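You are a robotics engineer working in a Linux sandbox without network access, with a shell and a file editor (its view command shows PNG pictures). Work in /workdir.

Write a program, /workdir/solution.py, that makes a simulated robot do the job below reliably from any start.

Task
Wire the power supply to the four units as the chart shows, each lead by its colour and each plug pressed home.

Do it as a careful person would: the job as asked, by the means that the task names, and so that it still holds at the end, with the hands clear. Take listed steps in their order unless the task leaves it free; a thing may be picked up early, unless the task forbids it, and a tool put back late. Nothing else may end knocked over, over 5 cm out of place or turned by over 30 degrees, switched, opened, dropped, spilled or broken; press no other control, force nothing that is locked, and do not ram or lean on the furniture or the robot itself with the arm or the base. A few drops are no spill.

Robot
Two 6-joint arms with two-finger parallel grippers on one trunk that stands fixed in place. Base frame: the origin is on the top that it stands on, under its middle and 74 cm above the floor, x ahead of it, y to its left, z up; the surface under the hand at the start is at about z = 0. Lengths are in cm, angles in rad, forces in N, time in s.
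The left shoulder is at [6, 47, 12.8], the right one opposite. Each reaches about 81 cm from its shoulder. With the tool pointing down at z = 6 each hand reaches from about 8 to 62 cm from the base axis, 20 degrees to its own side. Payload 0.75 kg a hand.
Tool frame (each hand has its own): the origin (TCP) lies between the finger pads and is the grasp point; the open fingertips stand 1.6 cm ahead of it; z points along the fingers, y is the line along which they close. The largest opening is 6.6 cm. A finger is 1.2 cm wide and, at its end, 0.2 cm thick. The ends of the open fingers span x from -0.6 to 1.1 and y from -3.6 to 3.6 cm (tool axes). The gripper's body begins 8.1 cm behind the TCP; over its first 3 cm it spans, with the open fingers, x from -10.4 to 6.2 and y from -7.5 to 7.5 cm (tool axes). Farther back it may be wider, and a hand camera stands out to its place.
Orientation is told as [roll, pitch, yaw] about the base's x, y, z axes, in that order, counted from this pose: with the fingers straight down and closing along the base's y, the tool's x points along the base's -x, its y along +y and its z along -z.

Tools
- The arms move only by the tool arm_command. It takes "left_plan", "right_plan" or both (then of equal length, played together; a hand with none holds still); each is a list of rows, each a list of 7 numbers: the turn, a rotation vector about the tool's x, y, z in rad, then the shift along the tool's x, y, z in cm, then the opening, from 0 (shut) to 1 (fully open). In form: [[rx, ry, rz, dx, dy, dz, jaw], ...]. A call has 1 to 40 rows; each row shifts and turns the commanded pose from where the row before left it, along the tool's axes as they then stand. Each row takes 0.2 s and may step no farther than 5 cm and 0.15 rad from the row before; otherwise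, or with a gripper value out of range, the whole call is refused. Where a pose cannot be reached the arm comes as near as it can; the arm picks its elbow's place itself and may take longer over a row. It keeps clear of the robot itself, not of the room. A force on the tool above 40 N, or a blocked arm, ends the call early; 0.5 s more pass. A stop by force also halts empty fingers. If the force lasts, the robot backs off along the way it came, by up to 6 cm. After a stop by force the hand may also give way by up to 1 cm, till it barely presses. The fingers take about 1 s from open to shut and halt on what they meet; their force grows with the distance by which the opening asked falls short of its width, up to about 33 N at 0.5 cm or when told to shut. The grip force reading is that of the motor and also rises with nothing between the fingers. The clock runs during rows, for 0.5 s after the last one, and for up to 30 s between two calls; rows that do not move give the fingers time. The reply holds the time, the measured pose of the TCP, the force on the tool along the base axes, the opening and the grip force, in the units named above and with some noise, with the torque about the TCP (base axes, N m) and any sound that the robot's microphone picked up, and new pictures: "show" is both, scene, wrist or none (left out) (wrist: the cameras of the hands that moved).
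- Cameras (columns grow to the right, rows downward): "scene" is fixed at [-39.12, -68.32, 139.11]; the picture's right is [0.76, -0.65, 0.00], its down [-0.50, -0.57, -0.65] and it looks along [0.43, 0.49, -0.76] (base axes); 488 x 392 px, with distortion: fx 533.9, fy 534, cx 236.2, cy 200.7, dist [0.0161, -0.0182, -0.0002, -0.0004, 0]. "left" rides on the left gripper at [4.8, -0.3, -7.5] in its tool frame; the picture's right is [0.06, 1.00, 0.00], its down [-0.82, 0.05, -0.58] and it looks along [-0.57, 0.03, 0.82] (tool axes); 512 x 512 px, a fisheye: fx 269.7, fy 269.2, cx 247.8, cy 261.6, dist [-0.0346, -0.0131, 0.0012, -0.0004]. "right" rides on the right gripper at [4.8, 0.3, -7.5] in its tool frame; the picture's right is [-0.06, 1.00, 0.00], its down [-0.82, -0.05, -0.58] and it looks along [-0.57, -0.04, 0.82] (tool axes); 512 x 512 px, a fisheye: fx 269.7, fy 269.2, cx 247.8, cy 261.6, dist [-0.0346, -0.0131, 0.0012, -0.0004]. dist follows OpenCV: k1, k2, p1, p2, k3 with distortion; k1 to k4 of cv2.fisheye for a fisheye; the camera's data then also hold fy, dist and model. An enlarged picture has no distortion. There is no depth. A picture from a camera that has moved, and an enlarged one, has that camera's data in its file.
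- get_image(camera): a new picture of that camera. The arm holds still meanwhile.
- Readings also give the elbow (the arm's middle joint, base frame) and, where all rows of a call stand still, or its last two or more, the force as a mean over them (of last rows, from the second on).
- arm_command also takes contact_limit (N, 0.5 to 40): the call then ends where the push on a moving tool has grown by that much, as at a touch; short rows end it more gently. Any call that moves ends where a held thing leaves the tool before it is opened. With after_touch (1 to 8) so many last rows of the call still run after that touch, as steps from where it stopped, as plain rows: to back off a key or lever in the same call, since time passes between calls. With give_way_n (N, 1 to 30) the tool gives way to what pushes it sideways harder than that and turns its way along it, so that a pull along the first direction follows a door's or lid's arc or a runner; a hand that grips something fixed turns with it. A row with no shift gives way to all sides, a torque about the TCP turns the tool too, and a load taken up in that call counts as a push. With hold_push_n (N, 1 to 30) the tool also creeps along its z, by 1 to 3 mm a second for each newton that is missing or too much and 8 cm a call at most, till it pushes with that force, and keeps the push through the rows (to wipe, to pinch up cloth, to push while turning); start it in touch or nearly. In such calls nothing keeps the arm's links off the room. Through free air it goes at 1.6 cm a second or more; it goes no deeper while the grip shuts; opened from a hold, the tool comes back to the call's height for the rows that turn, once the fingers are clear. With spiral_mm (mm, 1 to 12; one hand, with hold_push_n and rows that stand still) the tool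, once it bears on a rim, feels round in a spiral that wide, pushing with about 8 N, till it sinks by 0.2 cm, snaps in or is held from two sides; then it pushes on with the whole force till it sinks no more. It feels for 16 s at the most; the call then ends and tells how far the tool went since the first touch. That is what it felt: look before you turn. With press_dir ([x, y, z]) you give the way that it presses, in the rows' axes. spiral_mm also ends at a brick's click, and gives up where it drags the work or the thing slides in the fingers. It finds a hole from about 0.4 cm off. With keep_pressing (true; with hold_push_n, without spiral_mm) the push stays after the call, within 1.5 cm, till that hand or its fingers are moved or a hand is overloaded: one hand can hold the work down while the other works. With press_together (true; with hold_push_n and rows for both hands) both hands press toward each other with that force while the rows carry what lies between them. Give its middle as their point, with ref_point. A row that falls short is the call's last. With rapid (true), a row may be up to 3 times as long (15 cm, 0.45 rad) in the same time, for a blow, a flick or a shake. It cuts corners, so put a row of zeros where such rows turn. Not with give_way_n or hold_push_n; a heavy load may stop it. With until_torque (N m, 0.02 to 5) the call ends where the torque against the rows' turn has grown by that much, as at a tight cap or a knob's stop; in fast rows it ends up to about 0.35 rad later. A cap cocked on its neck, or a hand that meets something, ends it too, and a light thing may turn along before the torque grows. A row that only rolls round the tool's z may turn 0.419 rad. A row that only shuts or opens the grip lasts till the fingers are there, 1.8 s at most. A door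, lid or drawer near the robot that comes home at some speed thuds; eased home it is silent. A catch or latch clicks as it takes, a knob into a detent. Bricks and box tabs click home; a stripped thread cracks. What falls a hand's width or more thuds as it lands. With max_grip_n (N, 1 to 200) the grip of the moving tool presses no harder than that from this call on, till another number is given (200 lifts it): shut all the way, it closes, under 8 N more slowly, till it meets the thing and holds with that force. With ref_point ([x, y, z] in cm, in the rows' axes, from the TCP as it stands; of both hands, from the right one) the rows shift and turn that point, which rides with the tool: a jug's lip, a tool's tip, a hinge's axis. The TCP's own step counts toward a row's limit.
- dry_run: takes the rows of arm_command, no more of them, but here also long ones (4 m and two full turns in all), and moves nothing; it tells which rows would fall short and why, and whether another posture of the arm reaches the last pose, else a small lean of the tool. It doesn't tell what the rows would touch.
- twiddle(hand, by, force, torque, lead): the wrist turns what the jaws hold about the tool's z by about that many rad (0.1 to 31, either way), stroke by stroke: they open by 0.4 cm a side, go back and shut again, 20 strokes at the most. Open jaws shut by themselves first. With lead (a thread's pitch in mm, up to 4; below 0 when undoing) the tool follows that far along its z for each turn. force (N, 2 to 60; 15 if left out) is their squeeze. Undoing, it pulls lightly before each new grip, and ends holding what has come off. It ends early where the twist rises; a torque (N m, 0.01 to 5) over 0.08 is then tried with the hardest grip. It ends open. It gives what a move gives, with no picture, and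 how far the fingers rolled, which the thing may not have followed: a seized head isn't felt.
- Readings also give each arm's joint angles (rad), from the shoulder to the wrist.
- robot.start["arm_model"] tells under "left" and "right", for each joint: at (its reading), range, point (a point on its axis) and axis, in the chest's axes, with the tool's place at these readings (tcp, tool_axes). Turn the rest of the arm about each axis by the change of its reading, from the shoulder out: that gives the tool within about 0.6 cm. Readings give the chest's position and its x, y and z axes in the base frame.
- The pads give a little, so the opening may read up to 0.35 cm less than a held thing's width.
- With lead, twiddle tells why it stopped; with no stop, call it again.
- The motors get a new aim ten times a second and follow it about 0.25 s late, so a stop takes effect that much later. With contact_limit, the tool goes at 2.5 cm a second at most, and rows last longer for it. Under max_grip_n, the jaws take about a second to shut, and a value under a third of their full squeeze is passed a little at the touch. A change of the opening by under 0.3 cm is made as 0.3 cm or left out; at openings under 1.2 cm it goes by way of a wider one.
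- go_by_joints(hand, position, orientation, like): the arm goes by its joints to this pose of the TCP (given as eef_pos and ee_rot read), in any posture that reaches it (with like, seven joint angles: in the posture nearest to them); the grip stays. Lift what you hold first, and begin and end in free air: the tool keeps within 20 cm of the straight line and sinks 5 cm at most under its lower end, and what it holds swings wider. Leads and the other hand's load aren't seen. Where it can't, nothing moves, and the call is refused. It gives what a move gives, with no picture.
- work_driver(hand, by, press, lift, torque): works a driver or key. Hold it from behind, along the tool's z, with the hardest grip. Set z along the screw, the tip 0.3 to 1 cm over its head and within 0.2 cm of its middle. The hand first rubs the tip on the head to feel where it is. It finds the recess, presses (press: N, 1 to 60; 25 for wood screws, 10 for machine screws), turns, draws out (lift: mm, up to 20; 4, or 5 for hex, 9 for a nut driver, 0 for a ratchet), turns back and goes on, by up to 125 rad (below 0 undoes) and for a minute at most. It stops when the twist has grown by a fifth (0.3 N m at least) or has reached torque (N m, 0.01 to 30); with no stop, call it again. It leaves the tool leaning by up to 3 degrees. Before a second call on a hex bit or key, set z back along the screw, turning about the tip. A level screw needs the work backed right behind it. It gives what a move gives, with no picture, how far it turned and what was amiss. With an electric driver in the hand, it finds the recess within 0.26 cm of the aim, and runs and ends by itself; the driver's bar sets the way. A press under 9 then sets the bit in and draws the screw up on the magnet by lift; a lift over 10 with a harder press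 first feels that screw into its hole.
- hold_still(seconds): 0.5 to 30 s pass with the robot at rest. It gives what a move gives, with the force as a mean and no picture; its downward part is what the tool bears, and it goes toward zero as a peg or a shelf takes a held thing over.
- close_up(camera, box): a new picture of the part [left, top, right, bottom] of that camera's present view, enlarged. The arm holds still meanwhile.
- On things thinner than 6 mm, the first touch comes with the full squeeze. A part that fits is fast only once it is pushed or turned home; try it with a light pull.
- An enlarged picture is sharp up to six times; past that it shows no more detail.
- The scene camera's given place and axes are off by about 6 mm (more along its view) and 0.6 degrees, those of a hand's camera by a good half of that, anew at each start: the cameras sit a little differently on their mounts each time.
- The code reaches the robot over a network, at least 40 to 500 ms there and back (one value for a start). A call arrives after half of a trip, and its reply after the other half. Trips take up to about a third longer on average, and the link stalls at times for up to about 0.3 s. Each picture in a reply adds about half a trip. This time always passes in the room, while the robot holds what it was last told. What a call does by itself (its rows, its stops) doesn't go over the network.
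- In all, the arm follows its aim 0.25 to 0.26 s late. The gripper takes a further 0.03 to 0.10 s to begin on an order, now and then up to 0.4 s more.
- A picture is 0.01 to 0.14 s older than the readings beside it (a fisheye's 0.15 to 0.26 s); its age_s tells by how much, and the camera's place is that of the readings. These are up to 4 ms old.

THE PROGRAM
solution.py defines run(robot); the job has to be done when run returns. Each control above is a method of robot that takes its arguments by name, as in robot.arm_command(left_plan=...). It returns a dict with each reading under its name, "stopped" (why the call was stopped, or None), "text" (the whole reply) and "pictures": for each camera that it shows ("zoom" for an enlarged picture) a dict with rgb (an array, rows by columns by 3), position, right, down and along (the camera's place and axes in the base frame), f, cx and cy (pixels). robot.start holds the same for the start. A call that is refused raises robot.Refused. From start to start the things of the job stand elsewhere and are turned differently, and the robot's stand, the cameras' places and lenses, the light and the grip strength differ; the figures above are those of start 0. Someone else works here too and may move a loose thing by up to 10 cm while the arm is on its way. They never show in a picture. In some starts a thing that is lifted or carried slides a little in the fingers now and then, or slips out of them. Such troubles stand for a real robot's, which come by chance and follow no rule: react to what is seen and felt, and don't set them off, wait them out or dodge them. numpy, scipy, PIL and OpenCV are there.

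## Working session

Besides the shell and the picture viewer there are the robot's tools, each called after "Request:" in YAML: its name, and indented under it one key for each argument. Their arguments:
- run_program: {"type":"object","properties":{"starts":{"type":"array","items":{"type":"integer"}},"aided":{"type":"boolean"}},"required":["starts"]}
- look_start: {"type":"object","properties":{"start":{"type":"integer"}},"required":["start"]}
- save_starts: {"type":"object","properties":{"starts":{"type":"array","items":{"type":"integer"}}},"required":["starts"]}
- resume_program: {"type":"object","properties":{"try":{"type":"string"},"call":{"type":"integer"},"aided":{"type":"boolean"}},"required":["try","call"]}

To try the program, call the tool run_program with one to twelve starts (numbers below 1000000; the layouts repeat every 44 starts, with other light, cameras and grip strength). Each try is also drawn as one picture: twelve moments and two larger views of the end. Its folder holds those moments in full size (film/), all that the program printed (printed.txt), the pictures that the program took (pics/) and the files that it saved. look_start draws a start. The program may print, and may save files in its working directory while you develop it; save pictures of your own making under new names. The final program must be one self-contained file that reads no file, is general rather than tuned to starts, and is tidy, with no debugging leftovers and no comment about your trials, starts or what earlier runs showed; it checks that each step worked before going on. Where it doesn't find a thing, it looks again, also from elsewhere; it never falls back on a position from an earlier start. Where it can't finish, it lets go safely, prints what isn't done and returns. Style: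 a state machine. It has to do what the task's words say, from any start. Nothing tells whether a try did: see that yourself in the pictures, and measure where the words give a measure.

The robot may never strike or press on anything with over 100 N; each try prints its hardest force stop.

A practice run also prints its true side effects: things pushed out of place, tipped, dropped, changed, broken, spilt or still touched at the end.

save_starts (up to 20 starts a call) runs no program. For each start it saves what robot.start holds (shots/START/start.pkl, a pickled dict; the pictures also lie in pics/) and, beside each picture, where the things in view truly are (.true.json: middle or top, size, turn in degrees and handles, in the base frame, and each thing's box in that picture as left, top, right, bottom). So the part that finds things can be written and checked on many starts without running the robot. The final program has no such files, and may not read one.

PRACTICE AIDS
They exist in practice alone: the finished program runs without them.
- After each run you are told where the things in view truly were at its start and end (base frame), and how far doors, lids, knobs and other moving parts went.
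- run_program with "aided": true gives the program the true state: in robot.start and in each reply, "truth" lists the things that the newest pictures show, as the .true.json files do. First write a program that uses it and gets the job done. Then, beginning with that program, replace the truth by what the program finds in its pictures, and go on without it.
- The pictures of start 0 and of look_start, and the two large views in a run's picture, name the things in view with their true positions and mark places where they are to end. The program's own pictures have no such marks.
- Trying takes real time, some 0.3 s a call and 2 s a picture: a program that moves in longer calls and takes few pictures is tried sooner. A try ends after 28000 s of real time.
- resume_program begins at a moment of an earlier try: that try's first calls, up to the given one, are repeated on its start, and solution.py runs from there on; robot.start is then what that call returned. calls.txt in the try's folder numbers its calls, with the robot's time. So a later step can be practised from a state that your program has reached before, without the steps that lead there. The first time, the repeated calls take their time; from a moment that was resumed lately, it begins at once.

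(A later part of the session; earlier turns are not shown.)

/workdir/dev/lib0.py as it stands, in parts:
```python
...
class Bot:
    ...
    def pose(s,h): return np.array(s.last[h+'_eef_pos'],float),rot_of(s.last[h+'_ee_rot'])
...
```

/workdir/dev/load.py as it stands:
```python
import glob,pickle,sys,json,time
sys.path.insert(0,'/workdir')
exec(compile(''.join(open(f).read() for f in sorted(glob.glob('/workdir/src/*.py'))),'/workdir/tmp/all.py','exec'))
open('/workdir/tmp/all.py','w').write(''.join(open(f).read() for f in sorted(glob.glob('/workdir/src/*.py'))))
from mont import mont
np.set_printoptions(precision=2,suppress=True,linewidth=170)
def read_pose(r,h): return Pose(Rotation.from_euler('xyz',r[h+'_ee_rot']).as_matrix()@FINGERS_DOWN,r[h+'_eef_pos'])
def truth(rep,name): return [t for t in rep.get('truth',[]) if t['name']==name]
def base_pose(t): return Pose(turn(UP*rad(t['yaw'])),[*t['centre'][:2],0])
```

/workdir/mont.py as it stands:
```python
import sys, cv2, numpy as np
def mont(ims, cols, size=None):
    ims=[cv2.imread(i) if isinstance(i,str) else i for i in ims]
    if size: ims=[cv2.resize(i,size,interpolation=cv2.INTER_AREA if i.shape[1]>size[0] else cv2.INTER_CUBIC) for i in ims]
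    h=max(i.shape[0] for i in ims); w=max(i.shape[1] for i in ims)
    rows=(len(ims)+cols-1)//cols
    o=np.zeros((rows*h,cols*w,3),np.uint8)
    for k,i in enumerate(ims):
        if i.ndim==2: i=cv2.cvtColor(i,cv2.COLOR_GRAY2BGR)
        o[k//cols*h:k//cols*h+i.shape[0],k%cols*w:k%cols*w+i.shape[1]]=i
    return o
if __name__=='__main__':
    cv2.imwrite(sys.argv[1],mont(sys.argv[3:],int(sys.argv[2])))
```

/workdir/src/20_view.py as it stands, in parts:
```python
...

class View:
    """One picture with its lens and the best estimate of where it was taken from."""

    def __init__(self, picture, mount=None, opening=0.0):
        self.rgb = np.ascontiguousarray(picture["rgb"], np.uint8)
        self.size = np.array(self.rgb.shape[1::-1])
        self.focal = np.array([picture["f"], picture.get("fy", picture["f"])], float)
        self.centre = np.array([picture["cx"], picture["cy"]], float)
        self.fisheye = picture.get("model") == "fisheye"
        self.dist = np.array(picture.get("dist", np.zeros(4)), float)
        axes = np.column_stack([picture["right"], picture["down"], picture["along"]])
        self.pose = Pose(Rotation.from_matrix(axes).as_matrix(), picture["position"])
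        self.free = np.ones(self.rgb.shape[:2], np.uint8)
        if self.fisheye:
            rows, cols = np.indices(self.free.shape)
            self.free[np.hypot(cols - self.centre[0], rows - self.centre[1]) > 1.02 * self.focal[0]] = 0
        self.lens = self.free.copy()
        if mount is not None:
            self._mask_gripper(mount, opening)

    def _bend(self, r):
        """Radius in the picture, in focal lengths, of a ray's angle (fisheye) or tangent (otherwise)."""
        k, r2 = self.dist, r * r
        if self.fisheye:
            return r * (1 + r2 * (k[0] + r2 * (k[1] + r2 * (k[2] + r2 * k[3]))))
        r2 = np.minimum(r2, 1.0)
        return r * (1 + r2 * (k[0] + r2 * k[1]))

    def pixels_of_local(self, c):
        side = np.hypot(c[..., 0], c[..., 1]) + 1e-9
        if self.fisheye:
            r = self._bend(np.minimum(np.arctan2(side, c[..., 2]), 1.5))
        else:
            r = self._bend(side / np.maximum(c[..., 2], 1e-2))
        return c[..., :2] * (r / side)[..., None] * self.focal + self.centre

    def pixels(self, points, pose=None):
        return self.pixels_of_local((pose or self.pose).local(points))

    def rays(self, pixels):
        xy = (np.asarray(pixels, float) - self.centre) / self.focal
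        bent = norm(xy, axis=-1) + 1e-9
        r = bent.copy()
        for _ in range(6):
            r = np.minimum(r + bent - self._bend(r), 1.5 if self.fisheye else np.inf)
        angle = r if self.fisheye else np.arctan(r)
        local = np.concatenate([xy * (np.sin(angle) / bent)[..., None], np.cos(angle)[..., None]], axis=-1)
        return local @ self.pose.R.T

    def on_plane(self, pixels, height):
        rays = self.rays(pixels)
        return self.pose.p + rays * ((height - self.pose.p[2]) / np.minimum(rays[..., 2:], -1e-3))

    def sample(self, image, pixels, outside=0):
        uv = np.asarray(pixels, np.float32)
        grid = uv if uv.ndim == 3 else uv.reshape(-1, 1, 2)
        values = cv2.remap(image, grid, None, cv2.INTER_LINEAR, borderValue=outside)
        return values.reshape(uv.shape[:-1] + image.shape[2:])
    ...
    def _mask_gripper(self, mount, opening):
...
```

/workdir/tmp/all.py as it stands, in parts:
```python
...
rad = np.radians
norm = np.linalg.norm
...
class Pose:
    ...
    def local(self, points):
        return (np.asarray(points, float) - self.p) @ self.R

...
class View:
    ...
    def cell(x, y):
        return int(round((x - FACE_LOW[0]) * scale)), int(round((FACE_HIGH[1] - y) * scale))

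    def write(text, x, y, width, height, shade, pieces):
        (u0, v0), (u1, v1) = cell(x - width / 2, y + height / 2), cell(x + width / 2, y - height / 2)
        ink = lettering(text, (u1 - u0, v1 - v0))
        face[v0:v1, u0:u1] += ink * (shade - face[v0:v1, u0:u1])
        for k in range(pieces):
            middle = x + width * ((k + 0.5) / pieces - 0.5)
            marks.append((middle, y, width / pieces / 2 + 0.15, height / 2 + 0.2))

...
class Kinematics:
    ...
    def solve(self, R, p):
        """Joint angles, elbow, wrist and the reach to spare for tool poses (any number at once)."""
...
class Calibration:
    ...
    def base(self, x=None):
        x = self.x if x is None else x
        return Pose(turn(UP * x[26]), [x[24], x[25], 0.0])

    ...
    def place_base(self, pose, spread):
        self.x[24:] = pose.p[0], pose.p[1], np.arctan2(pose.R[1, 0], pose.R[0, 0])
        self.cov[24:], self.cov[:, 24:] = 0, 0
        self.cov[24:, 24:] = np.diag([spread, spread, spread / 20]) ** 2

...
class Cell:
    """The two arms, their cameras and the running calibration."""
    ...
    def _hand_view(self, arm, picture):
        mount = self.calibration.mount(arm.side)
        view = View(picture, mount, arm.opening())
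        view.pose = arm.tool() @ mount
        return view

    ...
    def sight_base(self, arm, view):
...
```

View /workdir/tmp/m.png

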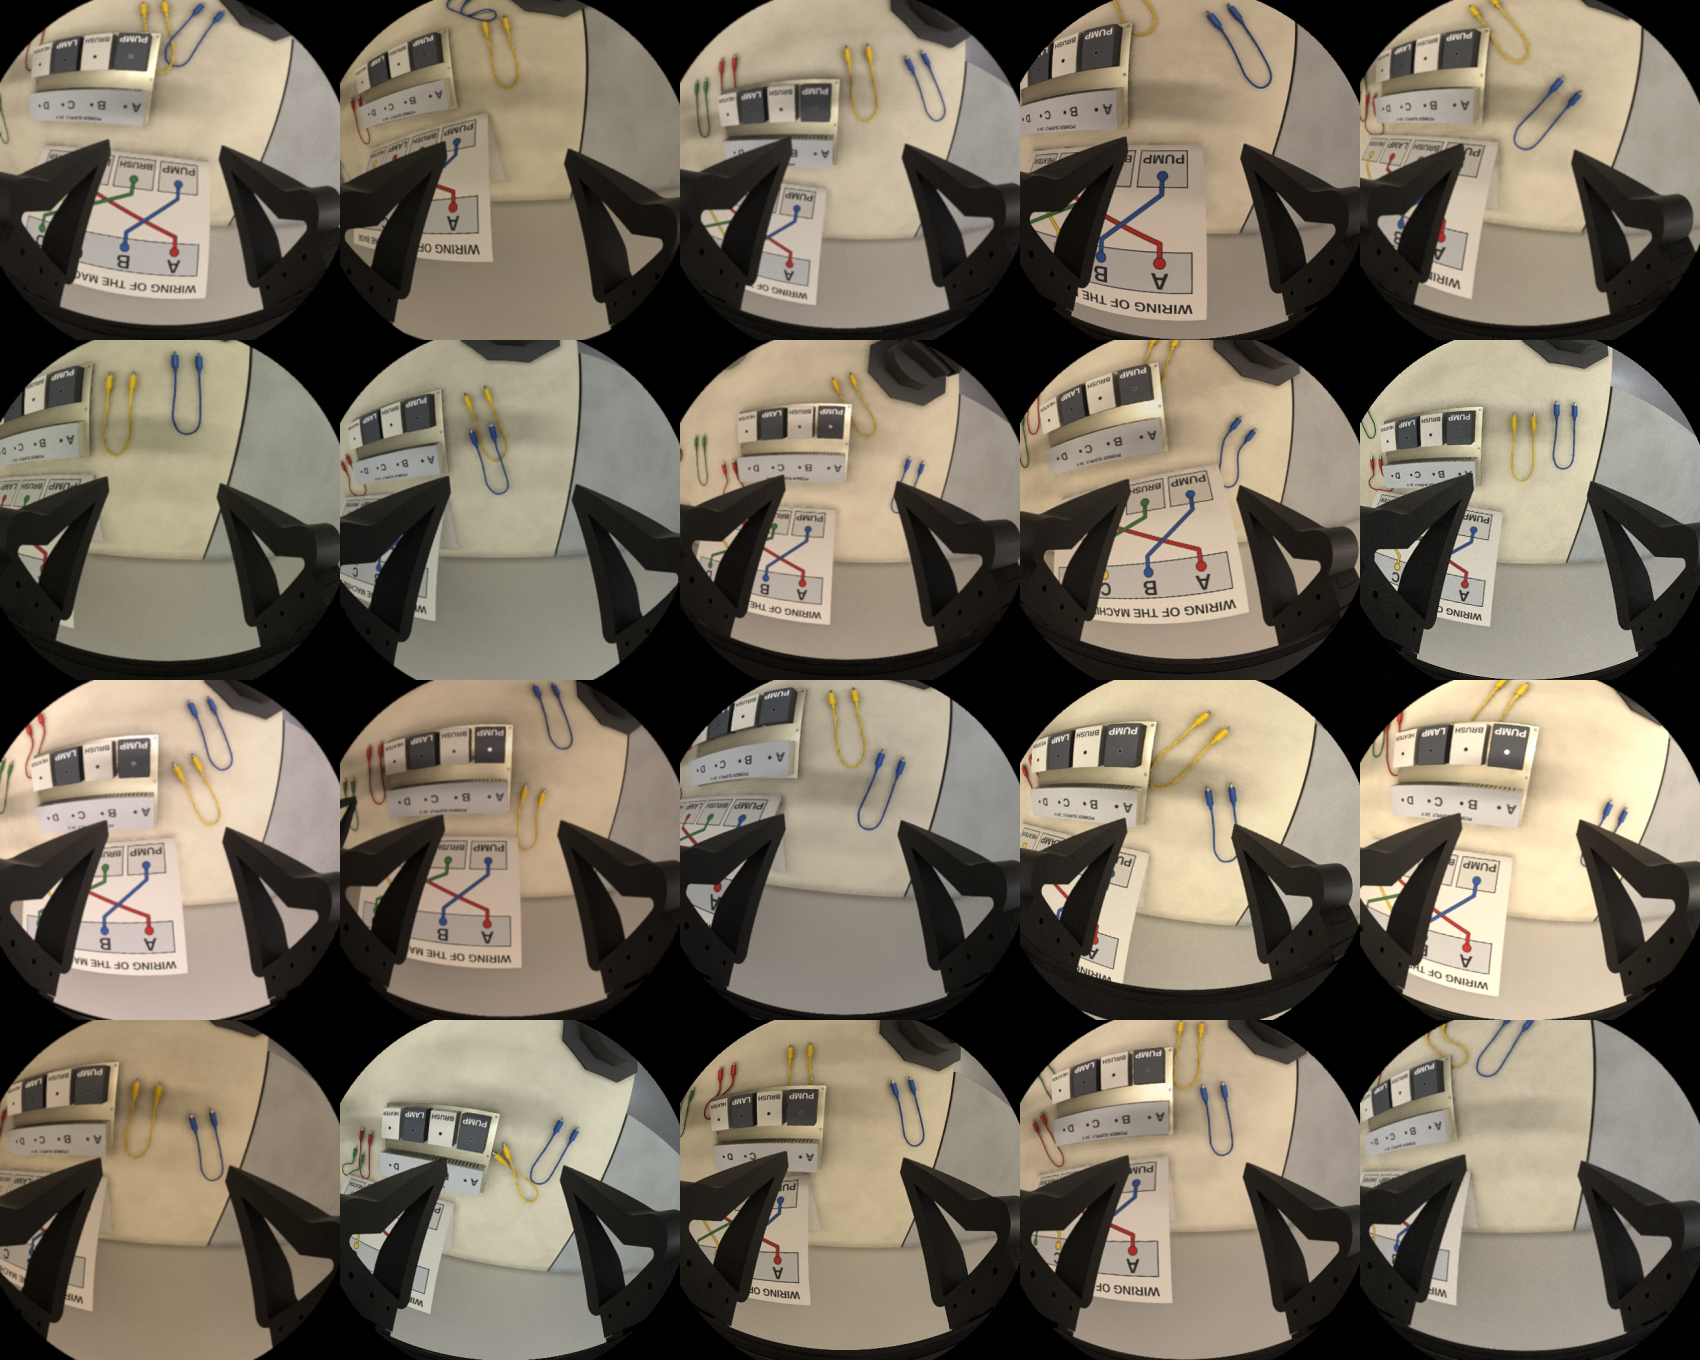

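View /workdir/tmp/m2.png

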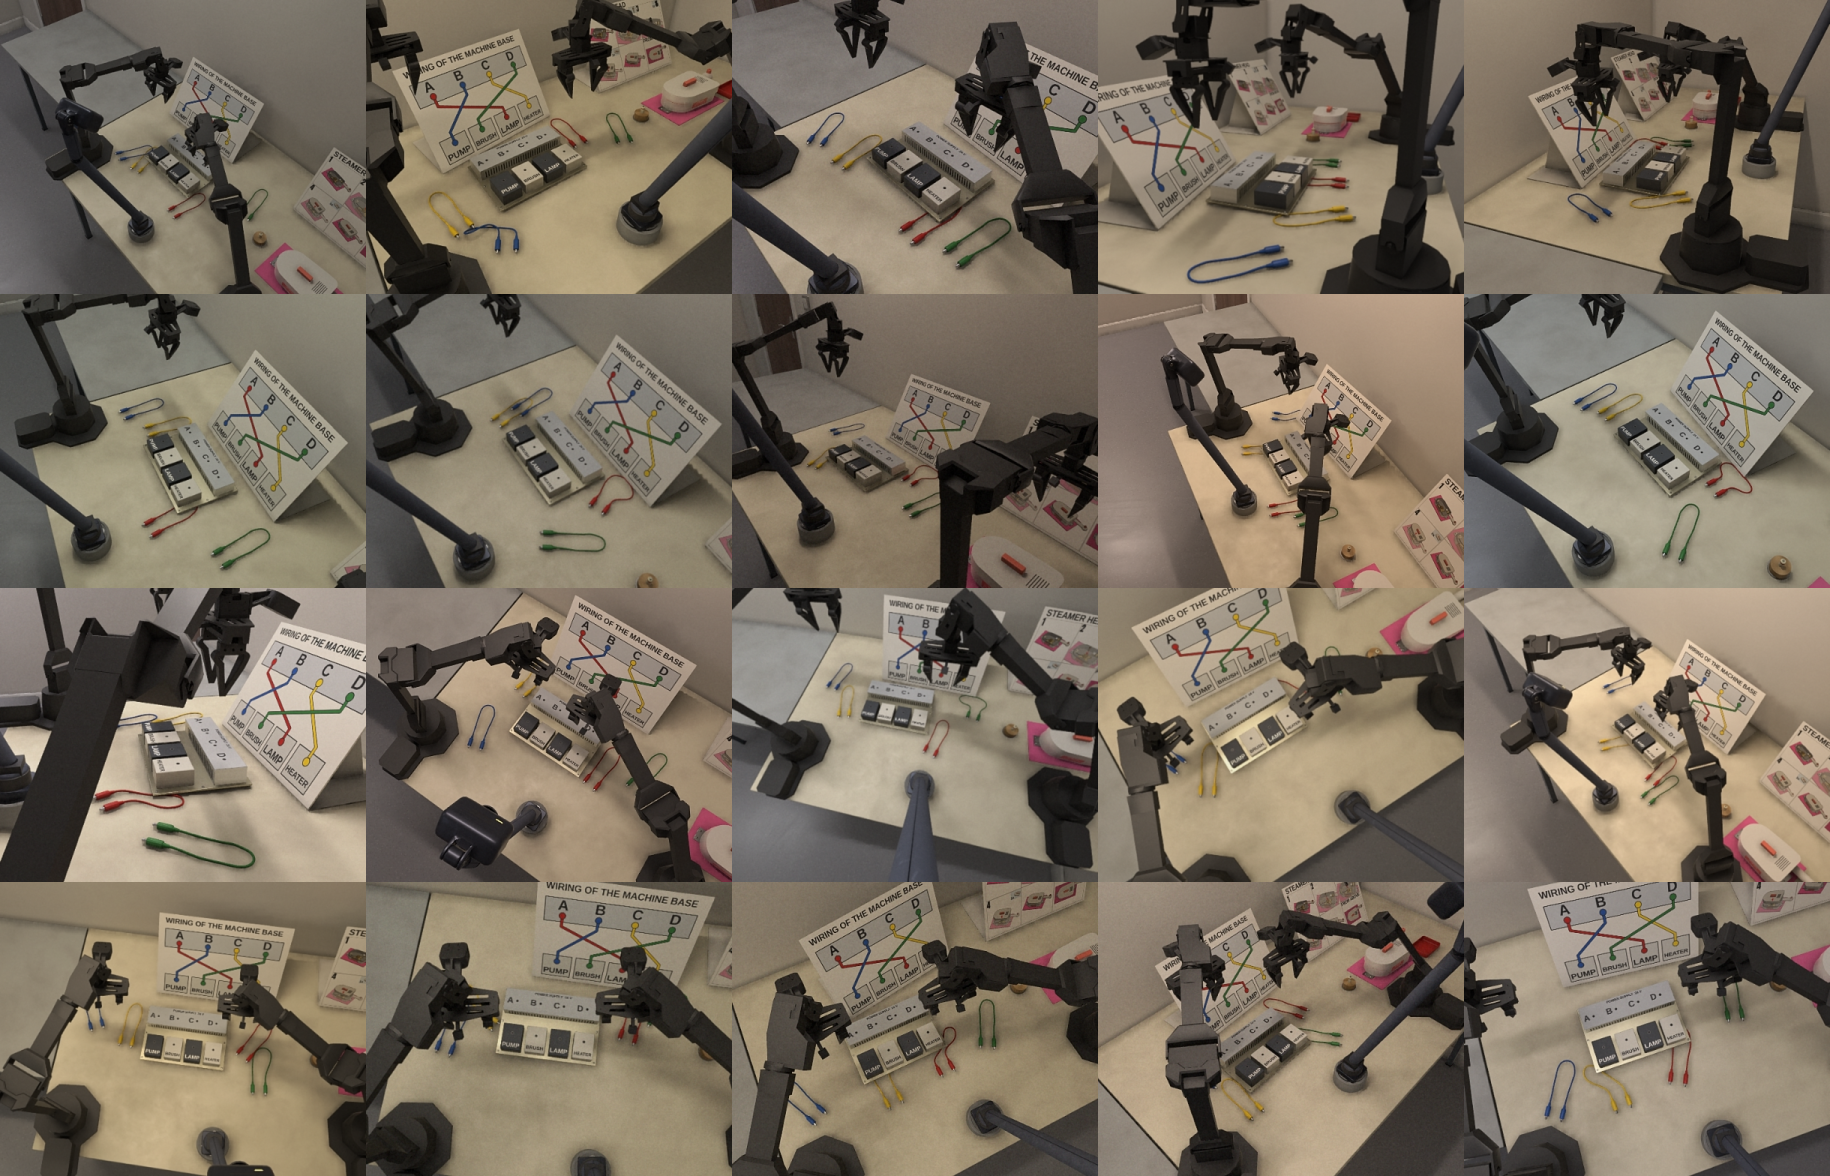

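```bash
cd /workdir; cat > dev/t_col.py <<'EOF'
import sys; sys.path.insert(0,'dev')
from load import *
ims=[]
def pics():
    for i in range(20):
        st=pickle.load(open(f'shots/{i}/start.pkl','rb'))
        for h in ('left','right'): yield st['pictures'][h]
    for f in ('009_start15','011_start15','014_start15'):
        first,log=pickle.load(open(f'runs/{f}/log.pkl','rb'))
        for n,kw,r in log:
            for c,p in r['pictures'].items():
                if c=='left': yield dict(p,rgb=cv2.imdecode(p['rgb'],1))
H=np.zeros((500,500))
for p in pics():
    rgb=cv2.GaussianBlur(p['rgb'].astype(np.float32),(0,0),.7); lum=rgb.max(2)
    ok=lum>.5*np.percentile(lum,90)
    w=np.median(rgb[ok]/rgb[ok].mean(1,keepdims=True),0); lv=np.percentile(lum,90)
    c=rgb/w; m=c.max(2,keepdims=True)
    c=c/(m+.04*lv)
    x=(c[...,0]-c[...,1]); y=(c[...,0]+c[...,1])/2-c[...,2]
    sel=m[...,0]>.12*lv
    H+=np.histogram2d(-y[sel],x[sel],500,[[-1,1],[-1,1]])[0]
    print(w,round(lv),end='; ')
o=cv2.applyColorMap((np.log1p(H)/np.log(3000)*255).clip(0,255).astype(np.uint8),cv2.COLORMAP_INFERNO)
o=cv2.resize(o,(1000,1000))
for k in range(0,1000,100): o[k]=90; o[:,k]=90
cv2.imwrite('tmp/m.png',o)
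EOF
python dev/t_col.py
```

```text
[1.08 1.01 0.91] 212; [1.09 1.03 0.88] 209; [1.12 1.02 0.86] 171; [1.16 1.03 0.8 ] 187; [1.1  1.02 0.88] 199; [1.15 1.   0.85] 176; [1.12 1.01 0.88] 187; [1.12 1.02 0.86] 198; [1.11 1.02 0.87] 208; [1.14 1.01 0.85] 180; [1.08 1.04 0.88] 181; [1.14 1.02 0.83] 216; [1.05 1.03 0.93] 174; [1.08 1.02 0.9 ] 168; [1.13 1.01 0.86] 206; [1.18 1.   0.82] 197; [1.12 1.01 0.87] 211; [1.11 1.02 0.87] 195; [1.05 1.02 0.93] 210; [1.11 1.01 0.88] 209; [1.1  0.99 0.91] 239; [1.11 1.01 0.88] 237; [1.14 1.   0.86] 188; [1.13 1.01 0.86] 172; [1.06 1.01 0.93] 183; [1.08 1.01 0.91] 195; [1.12 1.03 0.85] 234; [1.17 1.02 0.81] 179; [1.1  1.02 0.87] 255; [1.16 1.01 0.83] 208; [1.17 1.02 0.82] 180; [1.14 1.03 0.82] 222; [1.06 1.03 0.91] 201; [1.14 1.02 0.83] 231; [1.13 1.02 0.85] 188; [1.1  1.04 0.86] 171; [1.11 1.01 0.88] 210; [1.13 1.01 0.85] 211; [1.07 1.01 0.92] 201; [1.06 1.03 0.91] 187; [1.18 1.02 0.79] 185; [1.19 1.02 0.79] 187; [1.17 1.02 0.82] 181; [1.15 1.01 0.84] 189; [1.16 1.01 0.82] 163; [1.16 1.02 0.82] 176; [1.17 1.02 0.82] 169; [1.16 1.01 0.82] 164; [1.19 1.02 0.78] 156; [1.19 1.02 0.78] 155; [1.18 1.02 0.79] 155; [1.18 1.02 0.79] 159; [1.18 1.02 0.79] 154; [1.18 1.02 0.79] 157; [1.17 1.02 0.82] 185; [1.17 1.02 0.81] 194; [1.18 1.02 0.8 ] 203; [1.18 1.02 0.8 ] 202; [1.18 1.02 0.8 ] 203; [1.18 1.02 0.8 ] 190; [1.18 1.02 0.8 ] 191; [1.18 1.02 0.8 ] 184; [1.18 1.02 0.8 ] 194; [1.18 1.02 0.8 ] 191; [1.18 1.02 0.8 ] 193; [1.18 1.02 0.8 ] 193; [1.18 1.02 0.8 ] 196; 
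```

View /workdir/tmp/m.png

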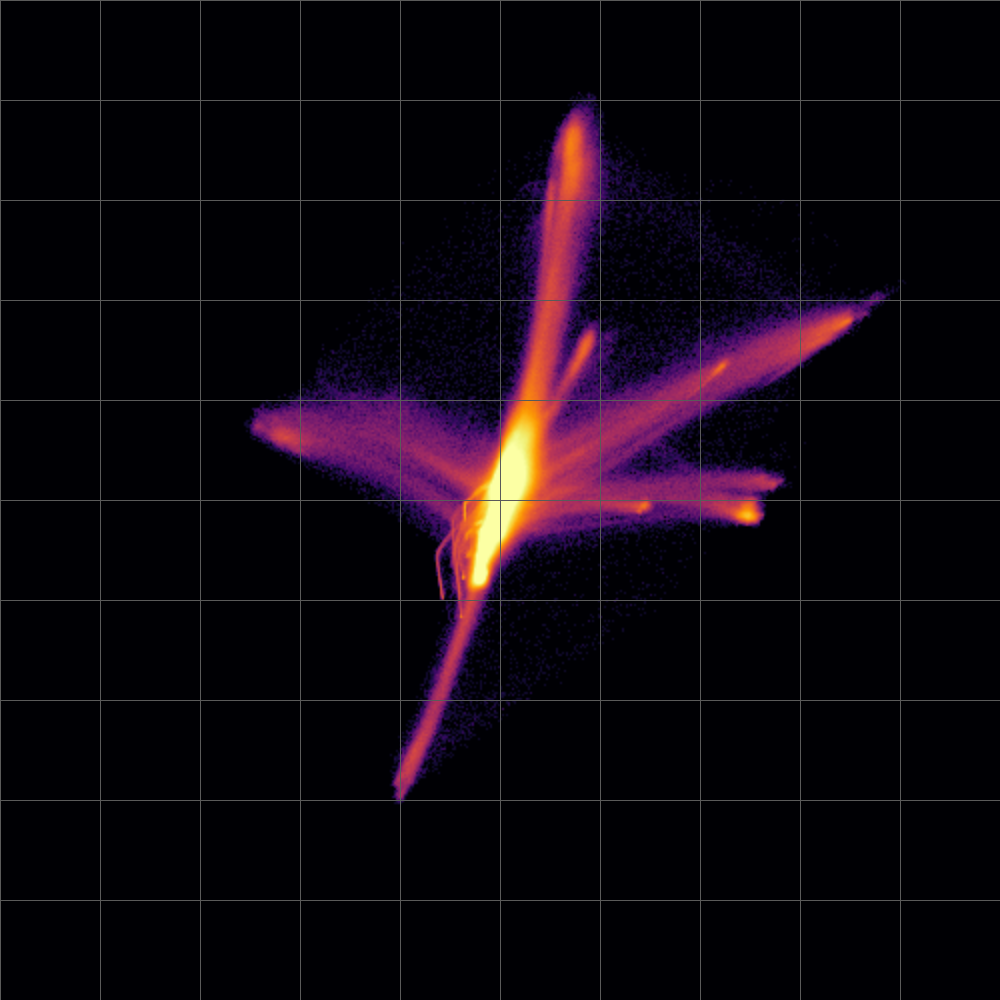

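```bash
cd /workdir; cat dev/t_cal.py | head -50; python - <<'EOF'
import re
s=open('/workdir/src/20_view.py').read()
s=s.replace('''

class View:''','''
# Each lead's colour as (red minus green, yellow minus blue) once the light's tint is taken out.
HUES = {"red": (0.66, 0.34), "blue": (-0.2, -0.58), "yellow": (0.13, 0.72), "green": (-0.42, 0.13)}


class View:''')
s=s.replace('''def __init__(self, picture, mount=None, opening=0.0):''','''def __init__(self, picture, mount=None, opening=0.0, light=None):''')
s=s.replace('''        self.lens = self.free.copy()
        if mount is not None:
            self._mask_gripper(mount, opening)
''','''        if mount is not None:
            self._mask_gripper(mount, opening)
        self.light = self._light() if light is None else light
        self._outlines = {}

    def _light(self):
        """The colour of the picture's bright parts."""
        value = self.rgb.max(axis=2)
        level = np.percentile(value, 90)
        bright = self.rgb[value >= 0.5 * level] + 1.0
        return np.median(bright / bright.mean(axis=1, keepdims=True), axis=0) * (level + 1)

    def colour_depth(self, colour):
        """For each pixel, how many pixels it lies inside (above 0) or outside a patch of that colour."""
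        if colour not in self._outlines:
            tinted = cv2.GaussianBlur(self.rgb.astype(np.float32), (0, 0), 0.6 if self.fisheye else 1.0) / self.light
            r, g, b = np.moveaxis(tinted / (tinted.max(axis=2, keepdims=True) + 0.05), 2, 0)
            hue = complex(*HUES[colour])
            ratio = ((r - g) + 1j * ((r + g) / 2 - b)) / hue
            share = ratio.real - 2 * np.maximum(np.abs(ratio.imag) - 0.16, 0)
            share = cv2.resize(share.astype(np.float32), None, fx=2, fy=2)
            inside = (share > 0.52).astype(np.uint8)
            inside = cv2.morphologyEx(inside, cv2.MORPH_OPEN, np.ones((3, 3), np.uint8))
            holes, count = ndimage.label(inside == 0)
            inside[(np.bincount(holes.ravel()) < 60)[holes]] = 1
            depth = np.where(inside, cv2.distanceTransform(inside, cv2.DIST_L2, 5) - 0.5,
                             0.5 - np.minimum(cv2.distanceTransform(1 - inside, cv2.DIST_L2, 5), 400))
            self._outlines[colour] = cv2.resize(depth / 2, tuple(self.size), interpolation=cv2.INTER_AREA)
        return self._outlines[colour]

    def blobs(self, colour, least=1.5):
        """The thickest places of the patches of that colour: pixels and radii in pixels."""
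        depth = cv2.GaussianBlur(self.colour_depth(colour), (0, 0), 0.7)
        rows, cols = np.nonzero((depth >= least) & (depth >= ndimage.maximum_filter(depth, 5)) & (self.free > 0))
        found = np.zeros((0, 3))
        for spot in sorted(zip(cols, rows, depth[rows, cols] + 0.5), key=lambda spot: -spot[2]):
            if np.all(norm(found[:, :2] - spot[:2], axis=1) > 2.5 * found[:, 2]):
                found = np.vstack([found, spot])
        return found[:, :2], found[:, 2]
''')
open('/workdir/src/20_view.py','w').write(s)
EOF
```

```text
exec(open('/workdir/dev/load.py').read())
C=pickle.load(open('tmp/cal.pkl','rb'))
for d,rows in C.items():
    st=pickle.load(open(d+'/log.pkl','rb'))[0][1]
    for h in('left','right'):
        K=Kinematics(st['arm_model'][h],Pose(np.array(st['chest axes']).T,st['chest position']))
        R=[r for r in rows if r[0]==h and r[1]>=9]
        qs=np.array([np.array(r[2])[JOINTS] for r in R])
        ik=np.array([K.solve(r[3],r[4])[0] for r in R])
        if '10' in d: print('zero',K.zero,K.upper,K.fore,K.hand,'ik err',np.abs(wrapped(ik-qs)).max(0), 'fk',np.abs([K.forward(q)[0].offset_to(Pose(r[3],r[4])) for q,r in zip(qs,R)]).max(0))
        if h=='right': continue
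        for mode in('offs','sag','sag+sign'):
            A=[];y=[];raw=[]
            for q,r in zip(qs,R):
                T,P,ax=K.forward(q); J=np.r_[np.cross(ax,T.p-P).T,ax.T]
                # gravity torque
                ms=[(1,.8,(P[1]+P[2])/2),(2,.7,(P[2]+P[4])/2),(5,.7,T([-1,0,-11]))]
                tq=np.array([sum(m*np.cross(c-P[j],[0,0,-.0981])@ax[j] for k,m,c in ms if k>=j) for j in range(6)])
                cols=[J,np.r_[T.R,np.zeros((3,3))],np.r_[np.zeros((3,3)),T.R],np.eye(6)[:,[0,1]],np.r_[np.cross(UP,T.p-[33,12,0]),UP][:,None]]
                pr=[.03]*6+[.3]*3+[.006]*3+[.3,.3,.01]
                if 'sag' in mode: cols.append(J*tq); pr+=[.01,.005,.005,.02,.02,.02]
                if 'sign' in mode: cols.append(J*np.tanh(tq/.05)); pr+=[.01]*6
                cols=np.hstack(cols); e=Pose(r[3],r[4]).offset_to(Pose(r[5],r[6]))
                W=np.diag(1/np.array([.08]*3+[.005]*3)); A.append(W@cols); y.append(W@e); raw.append(e)
            A=np.vstack(A); y=np.concatenate(y); pr=np.array(pr)
            x=np.linalg.solve(A.T@A+np.diag(1/pr**2),A.T@y); res=((y-A@x).reshape(-1,6)*np.array([.08]*3+[.005]*3))
            print(d[-2:],h,mode,'res',res[:,:3].std(0),np.degrees(res[:,3:].std(0)),'off',np.degrees(x[:6]),'mount',x[6:9],'base',x[12:14],np.degrees(x[15:]))
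```

```bash
cd /workdir; cat >> dev/load.py <<'EOF'
def load_run(f):
    d=pickle.load(open(f'/workdir/runs/{f}/log.pkl','rb'))
    def unpack(r):
        r=dict(r); r['pictures']={c:dict(p,rgb=cv2.imdecode(p['rgb'],1) if p['rgb'].ndim<3 else p['rgb']) for c,p in r.get('pictures',{}).items()}; return r
    if isinstance(d,tuple): return unpack(d[0]),[(n,kw,unpack(r)) for n,kw,r in d[1]]
    return unpack(d[0][1]),[(t,{},unpack(r)) for t,r in d[1:]]
class Fake:
    def __init__(s,start): s.start=start
EOF
cat > dev/t_chart.py <<'EOF'
exec(open('/workdir/dev/load.py').read())
for f in ('007_start10','007_start12','007_start15'):
    first,log=load_run(f); cell=Cell(Fake(first)); cal=cell.calibration
    cal.place_base(base_pose(truth(first,'machine base')[0]),.3)
    ch=truth(first,'wiring chart')[0]; C=base_pose(ch); views=[]
    for tag,_,r in log:
        if 'left' in r['pictures'] and 'left_eef_pos' in r:
            cell.reply=r; a=cell.arms['left']; v=cell._hand_view(a,r['pictures']['left']); n=cell.sight_base(a,v)
            if n>8: views.append(v)
    print(f,len(views),ch['size'],cal.base().p,truth(first,'machine base')[0]['centre'])
    for col in HUES:
        rays=[]
        for v in views:
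            px,rr=v.blobs(col)
            for p,r in zip(px,rr):
                d=v.rays(p); o=C.local(v.pose.p); d=d@C.R
                n=np.array([0,-np.sin(rad(63)),np.cos(rad(63))]); t=((np.array([0,-2.5,13.3])-o)@n)/(d@n); q=o+t*d
                if t>0 and abs(q[0])<21 and 2<q[2]<25 and r*t/v.focal[0]>.8: rays.append((o,d,q,r*t/v.focal[0]))
        for lo,hi in((0,10),(12,25)):
            S=[r for r in rays if lo<r[2][2]<hi]
            if len(S)<3: continue
            for it in range(4):
                A=sum(np.eye(3)-np.outer(r[1],r[1]) for r in S); b=sum((np.eye(3)-np.outer(r[1],r[1]))@r[0] for r in S); x=np.linalg.solve(A,b)
                e=np.array([norm(np.cross(x-r[0],r[1])) for r in S]); S=[r for r,k in zip(S,e) if k<=max(.5,np.percentile(e,80))]
            print(col,x,len(S),np.median(e).round(2),np.median([r[3] for r in S]).round(2))
    if '15' in f: pickle.dump(views,open('tmp/views15.pkl','wb'))
EOF
python dev/t_chart.py; ls runs/008_start15/pics
```

```text
007_start10 20 [42.0, 19.3, 26.5] [33.71 14.1   0.  ] [33.9, 13.8, 2.3]
007_start12 20 [42.0, 19.3, 26.5] [29.9  14.55  0.  ] [30.0, 14.6, 2.3]
007_start15 20 [42.0, 19.3, 26.5] [35.07 10.39  0.  ] [34.9, 10.4, 2.3]
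000_left.json
000_left.png
000_right.json
000_right.png
000_scene.json
000_scene.png
004_scene.json
004_scene.png
005_zoom.json
005_zoom.png
006_zoom.json
006_zoom.png
```

```bash
cd /workdir; cat > dev/t_x.py <<'EOF'
exec(open('/workdir/dev/load.py').read())
views=pickle.load(open('tmp/views15.pkl','rb')); ims=[]
for v in views[:2]+views[6:8]+views[-3:-1]:
    im=v.rgb[...,::-1].copy()
    for c in HUES:
        d=v.colour_depth(c); im[np.abs(d)<.5]=(255,0,255)
        for p,r in zip(*v.blobs(c)): cv2.circle(im,tuple(p.astype(int)),int(r),(255,255,255),1)
    ims.append(im)
cv2.imwrite('tmp/m.png',mont(ims,3))
EOF
python dev/t_x.py
```

```text
(no output)
```

View /workdir/tmp/m.png

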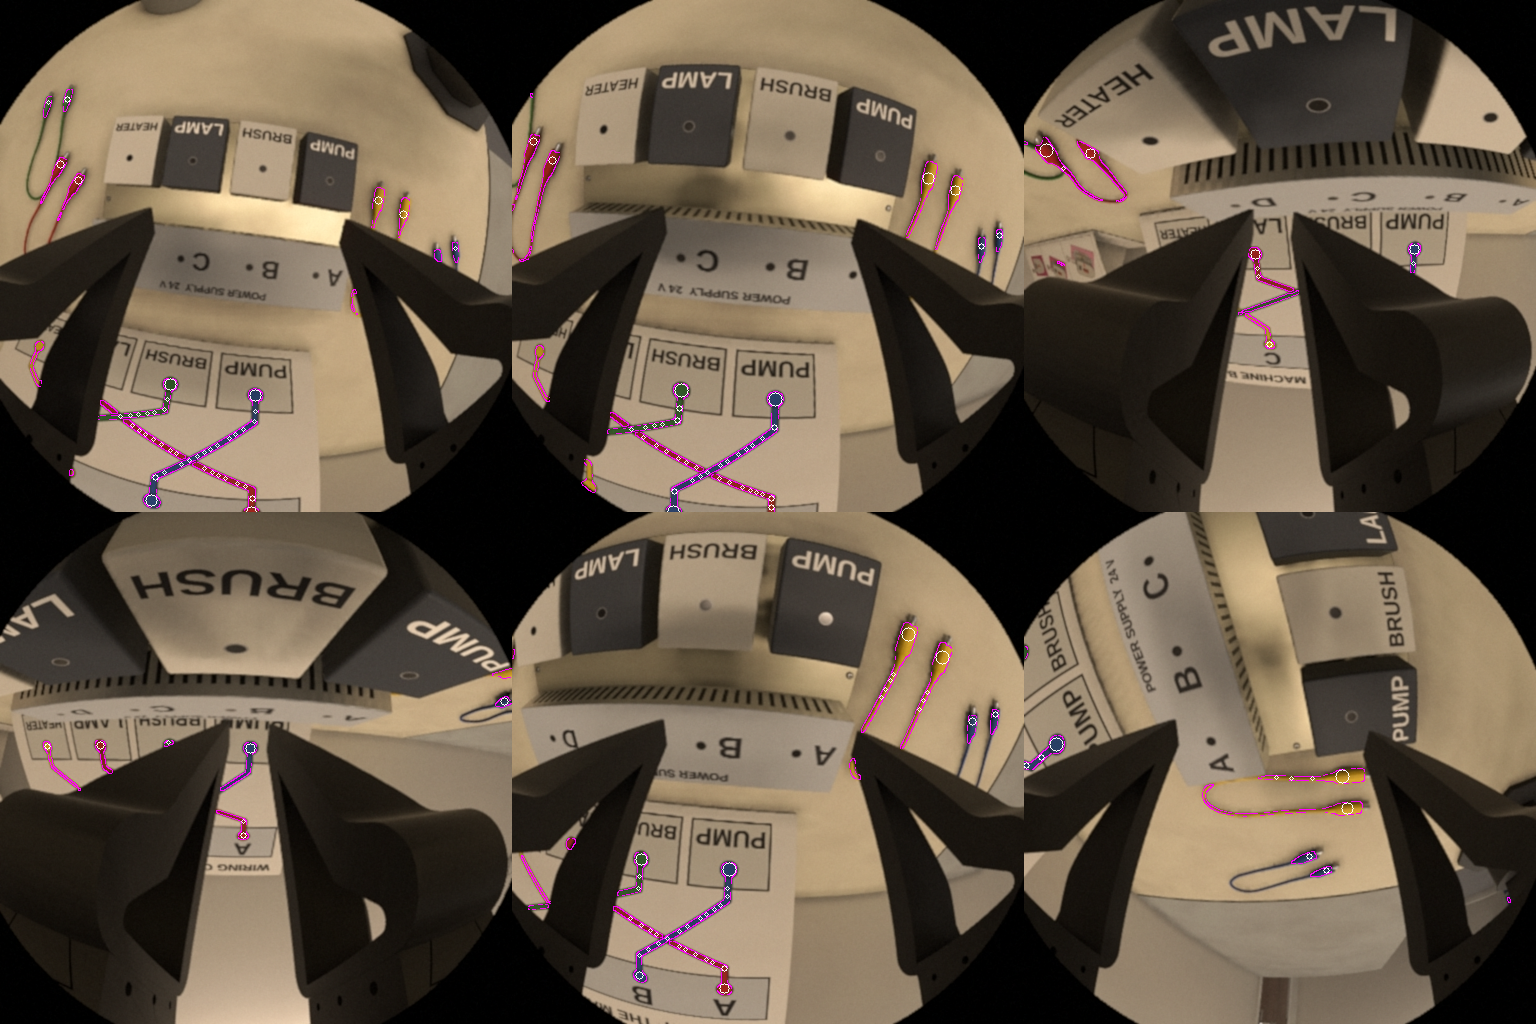

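```bash
cd /workdir; sed -i 's/r\*t\/v.focal\[0\]>.8/r*t\/v.focal[0]>.58/; s/for it in range(4)/for it in range(8)/' dev/t_chart.py; python dev/t_chart.py
```

```text
007_start10 20 [42.0, 19.3, 26.5] [33.71 14.1   0.  ] [33.9, 13.8, 2.3]
red [ 4.39 -6.07  5.99] 5 0.08 0.72
red [-14.64   0.85  18.13] 4 0.09 0.62
blue [-14.48  -6.28   5.95] 10 0.1 0.69
blue [-5.17  0.61 18.16] 4 0.08 0.6
green [-5.06 -6.26  5.98] 11 0.11 0.7
007_start12 20 [42.0, 19.3, 26.5] [29.9  14.55  0.  ] [30.0, 14.6, 2.3]
blue [-14.05  -6.25   5.96] 9 0.12 0.76
green [-4.63 -6.19  6.02] 6 0.06 0.69
007_start15 20 [42.0, 19.3, 26.5] [35.07 10.39  0.  ] [34.9, 10.4, 2.3]
red [ 5.03 -5.9   5.98] 3 0.04 0.67
red [-13.75   0.38  18.16] 3 0.01 0.65
blue [-13.85  -6.07   6.02] 12 0.05 0.7
blue [-4.45  0.58 18.28] 3 0.08 0.65
green [-4.45 -6.07  6.01] 8 0.05 0.68
```

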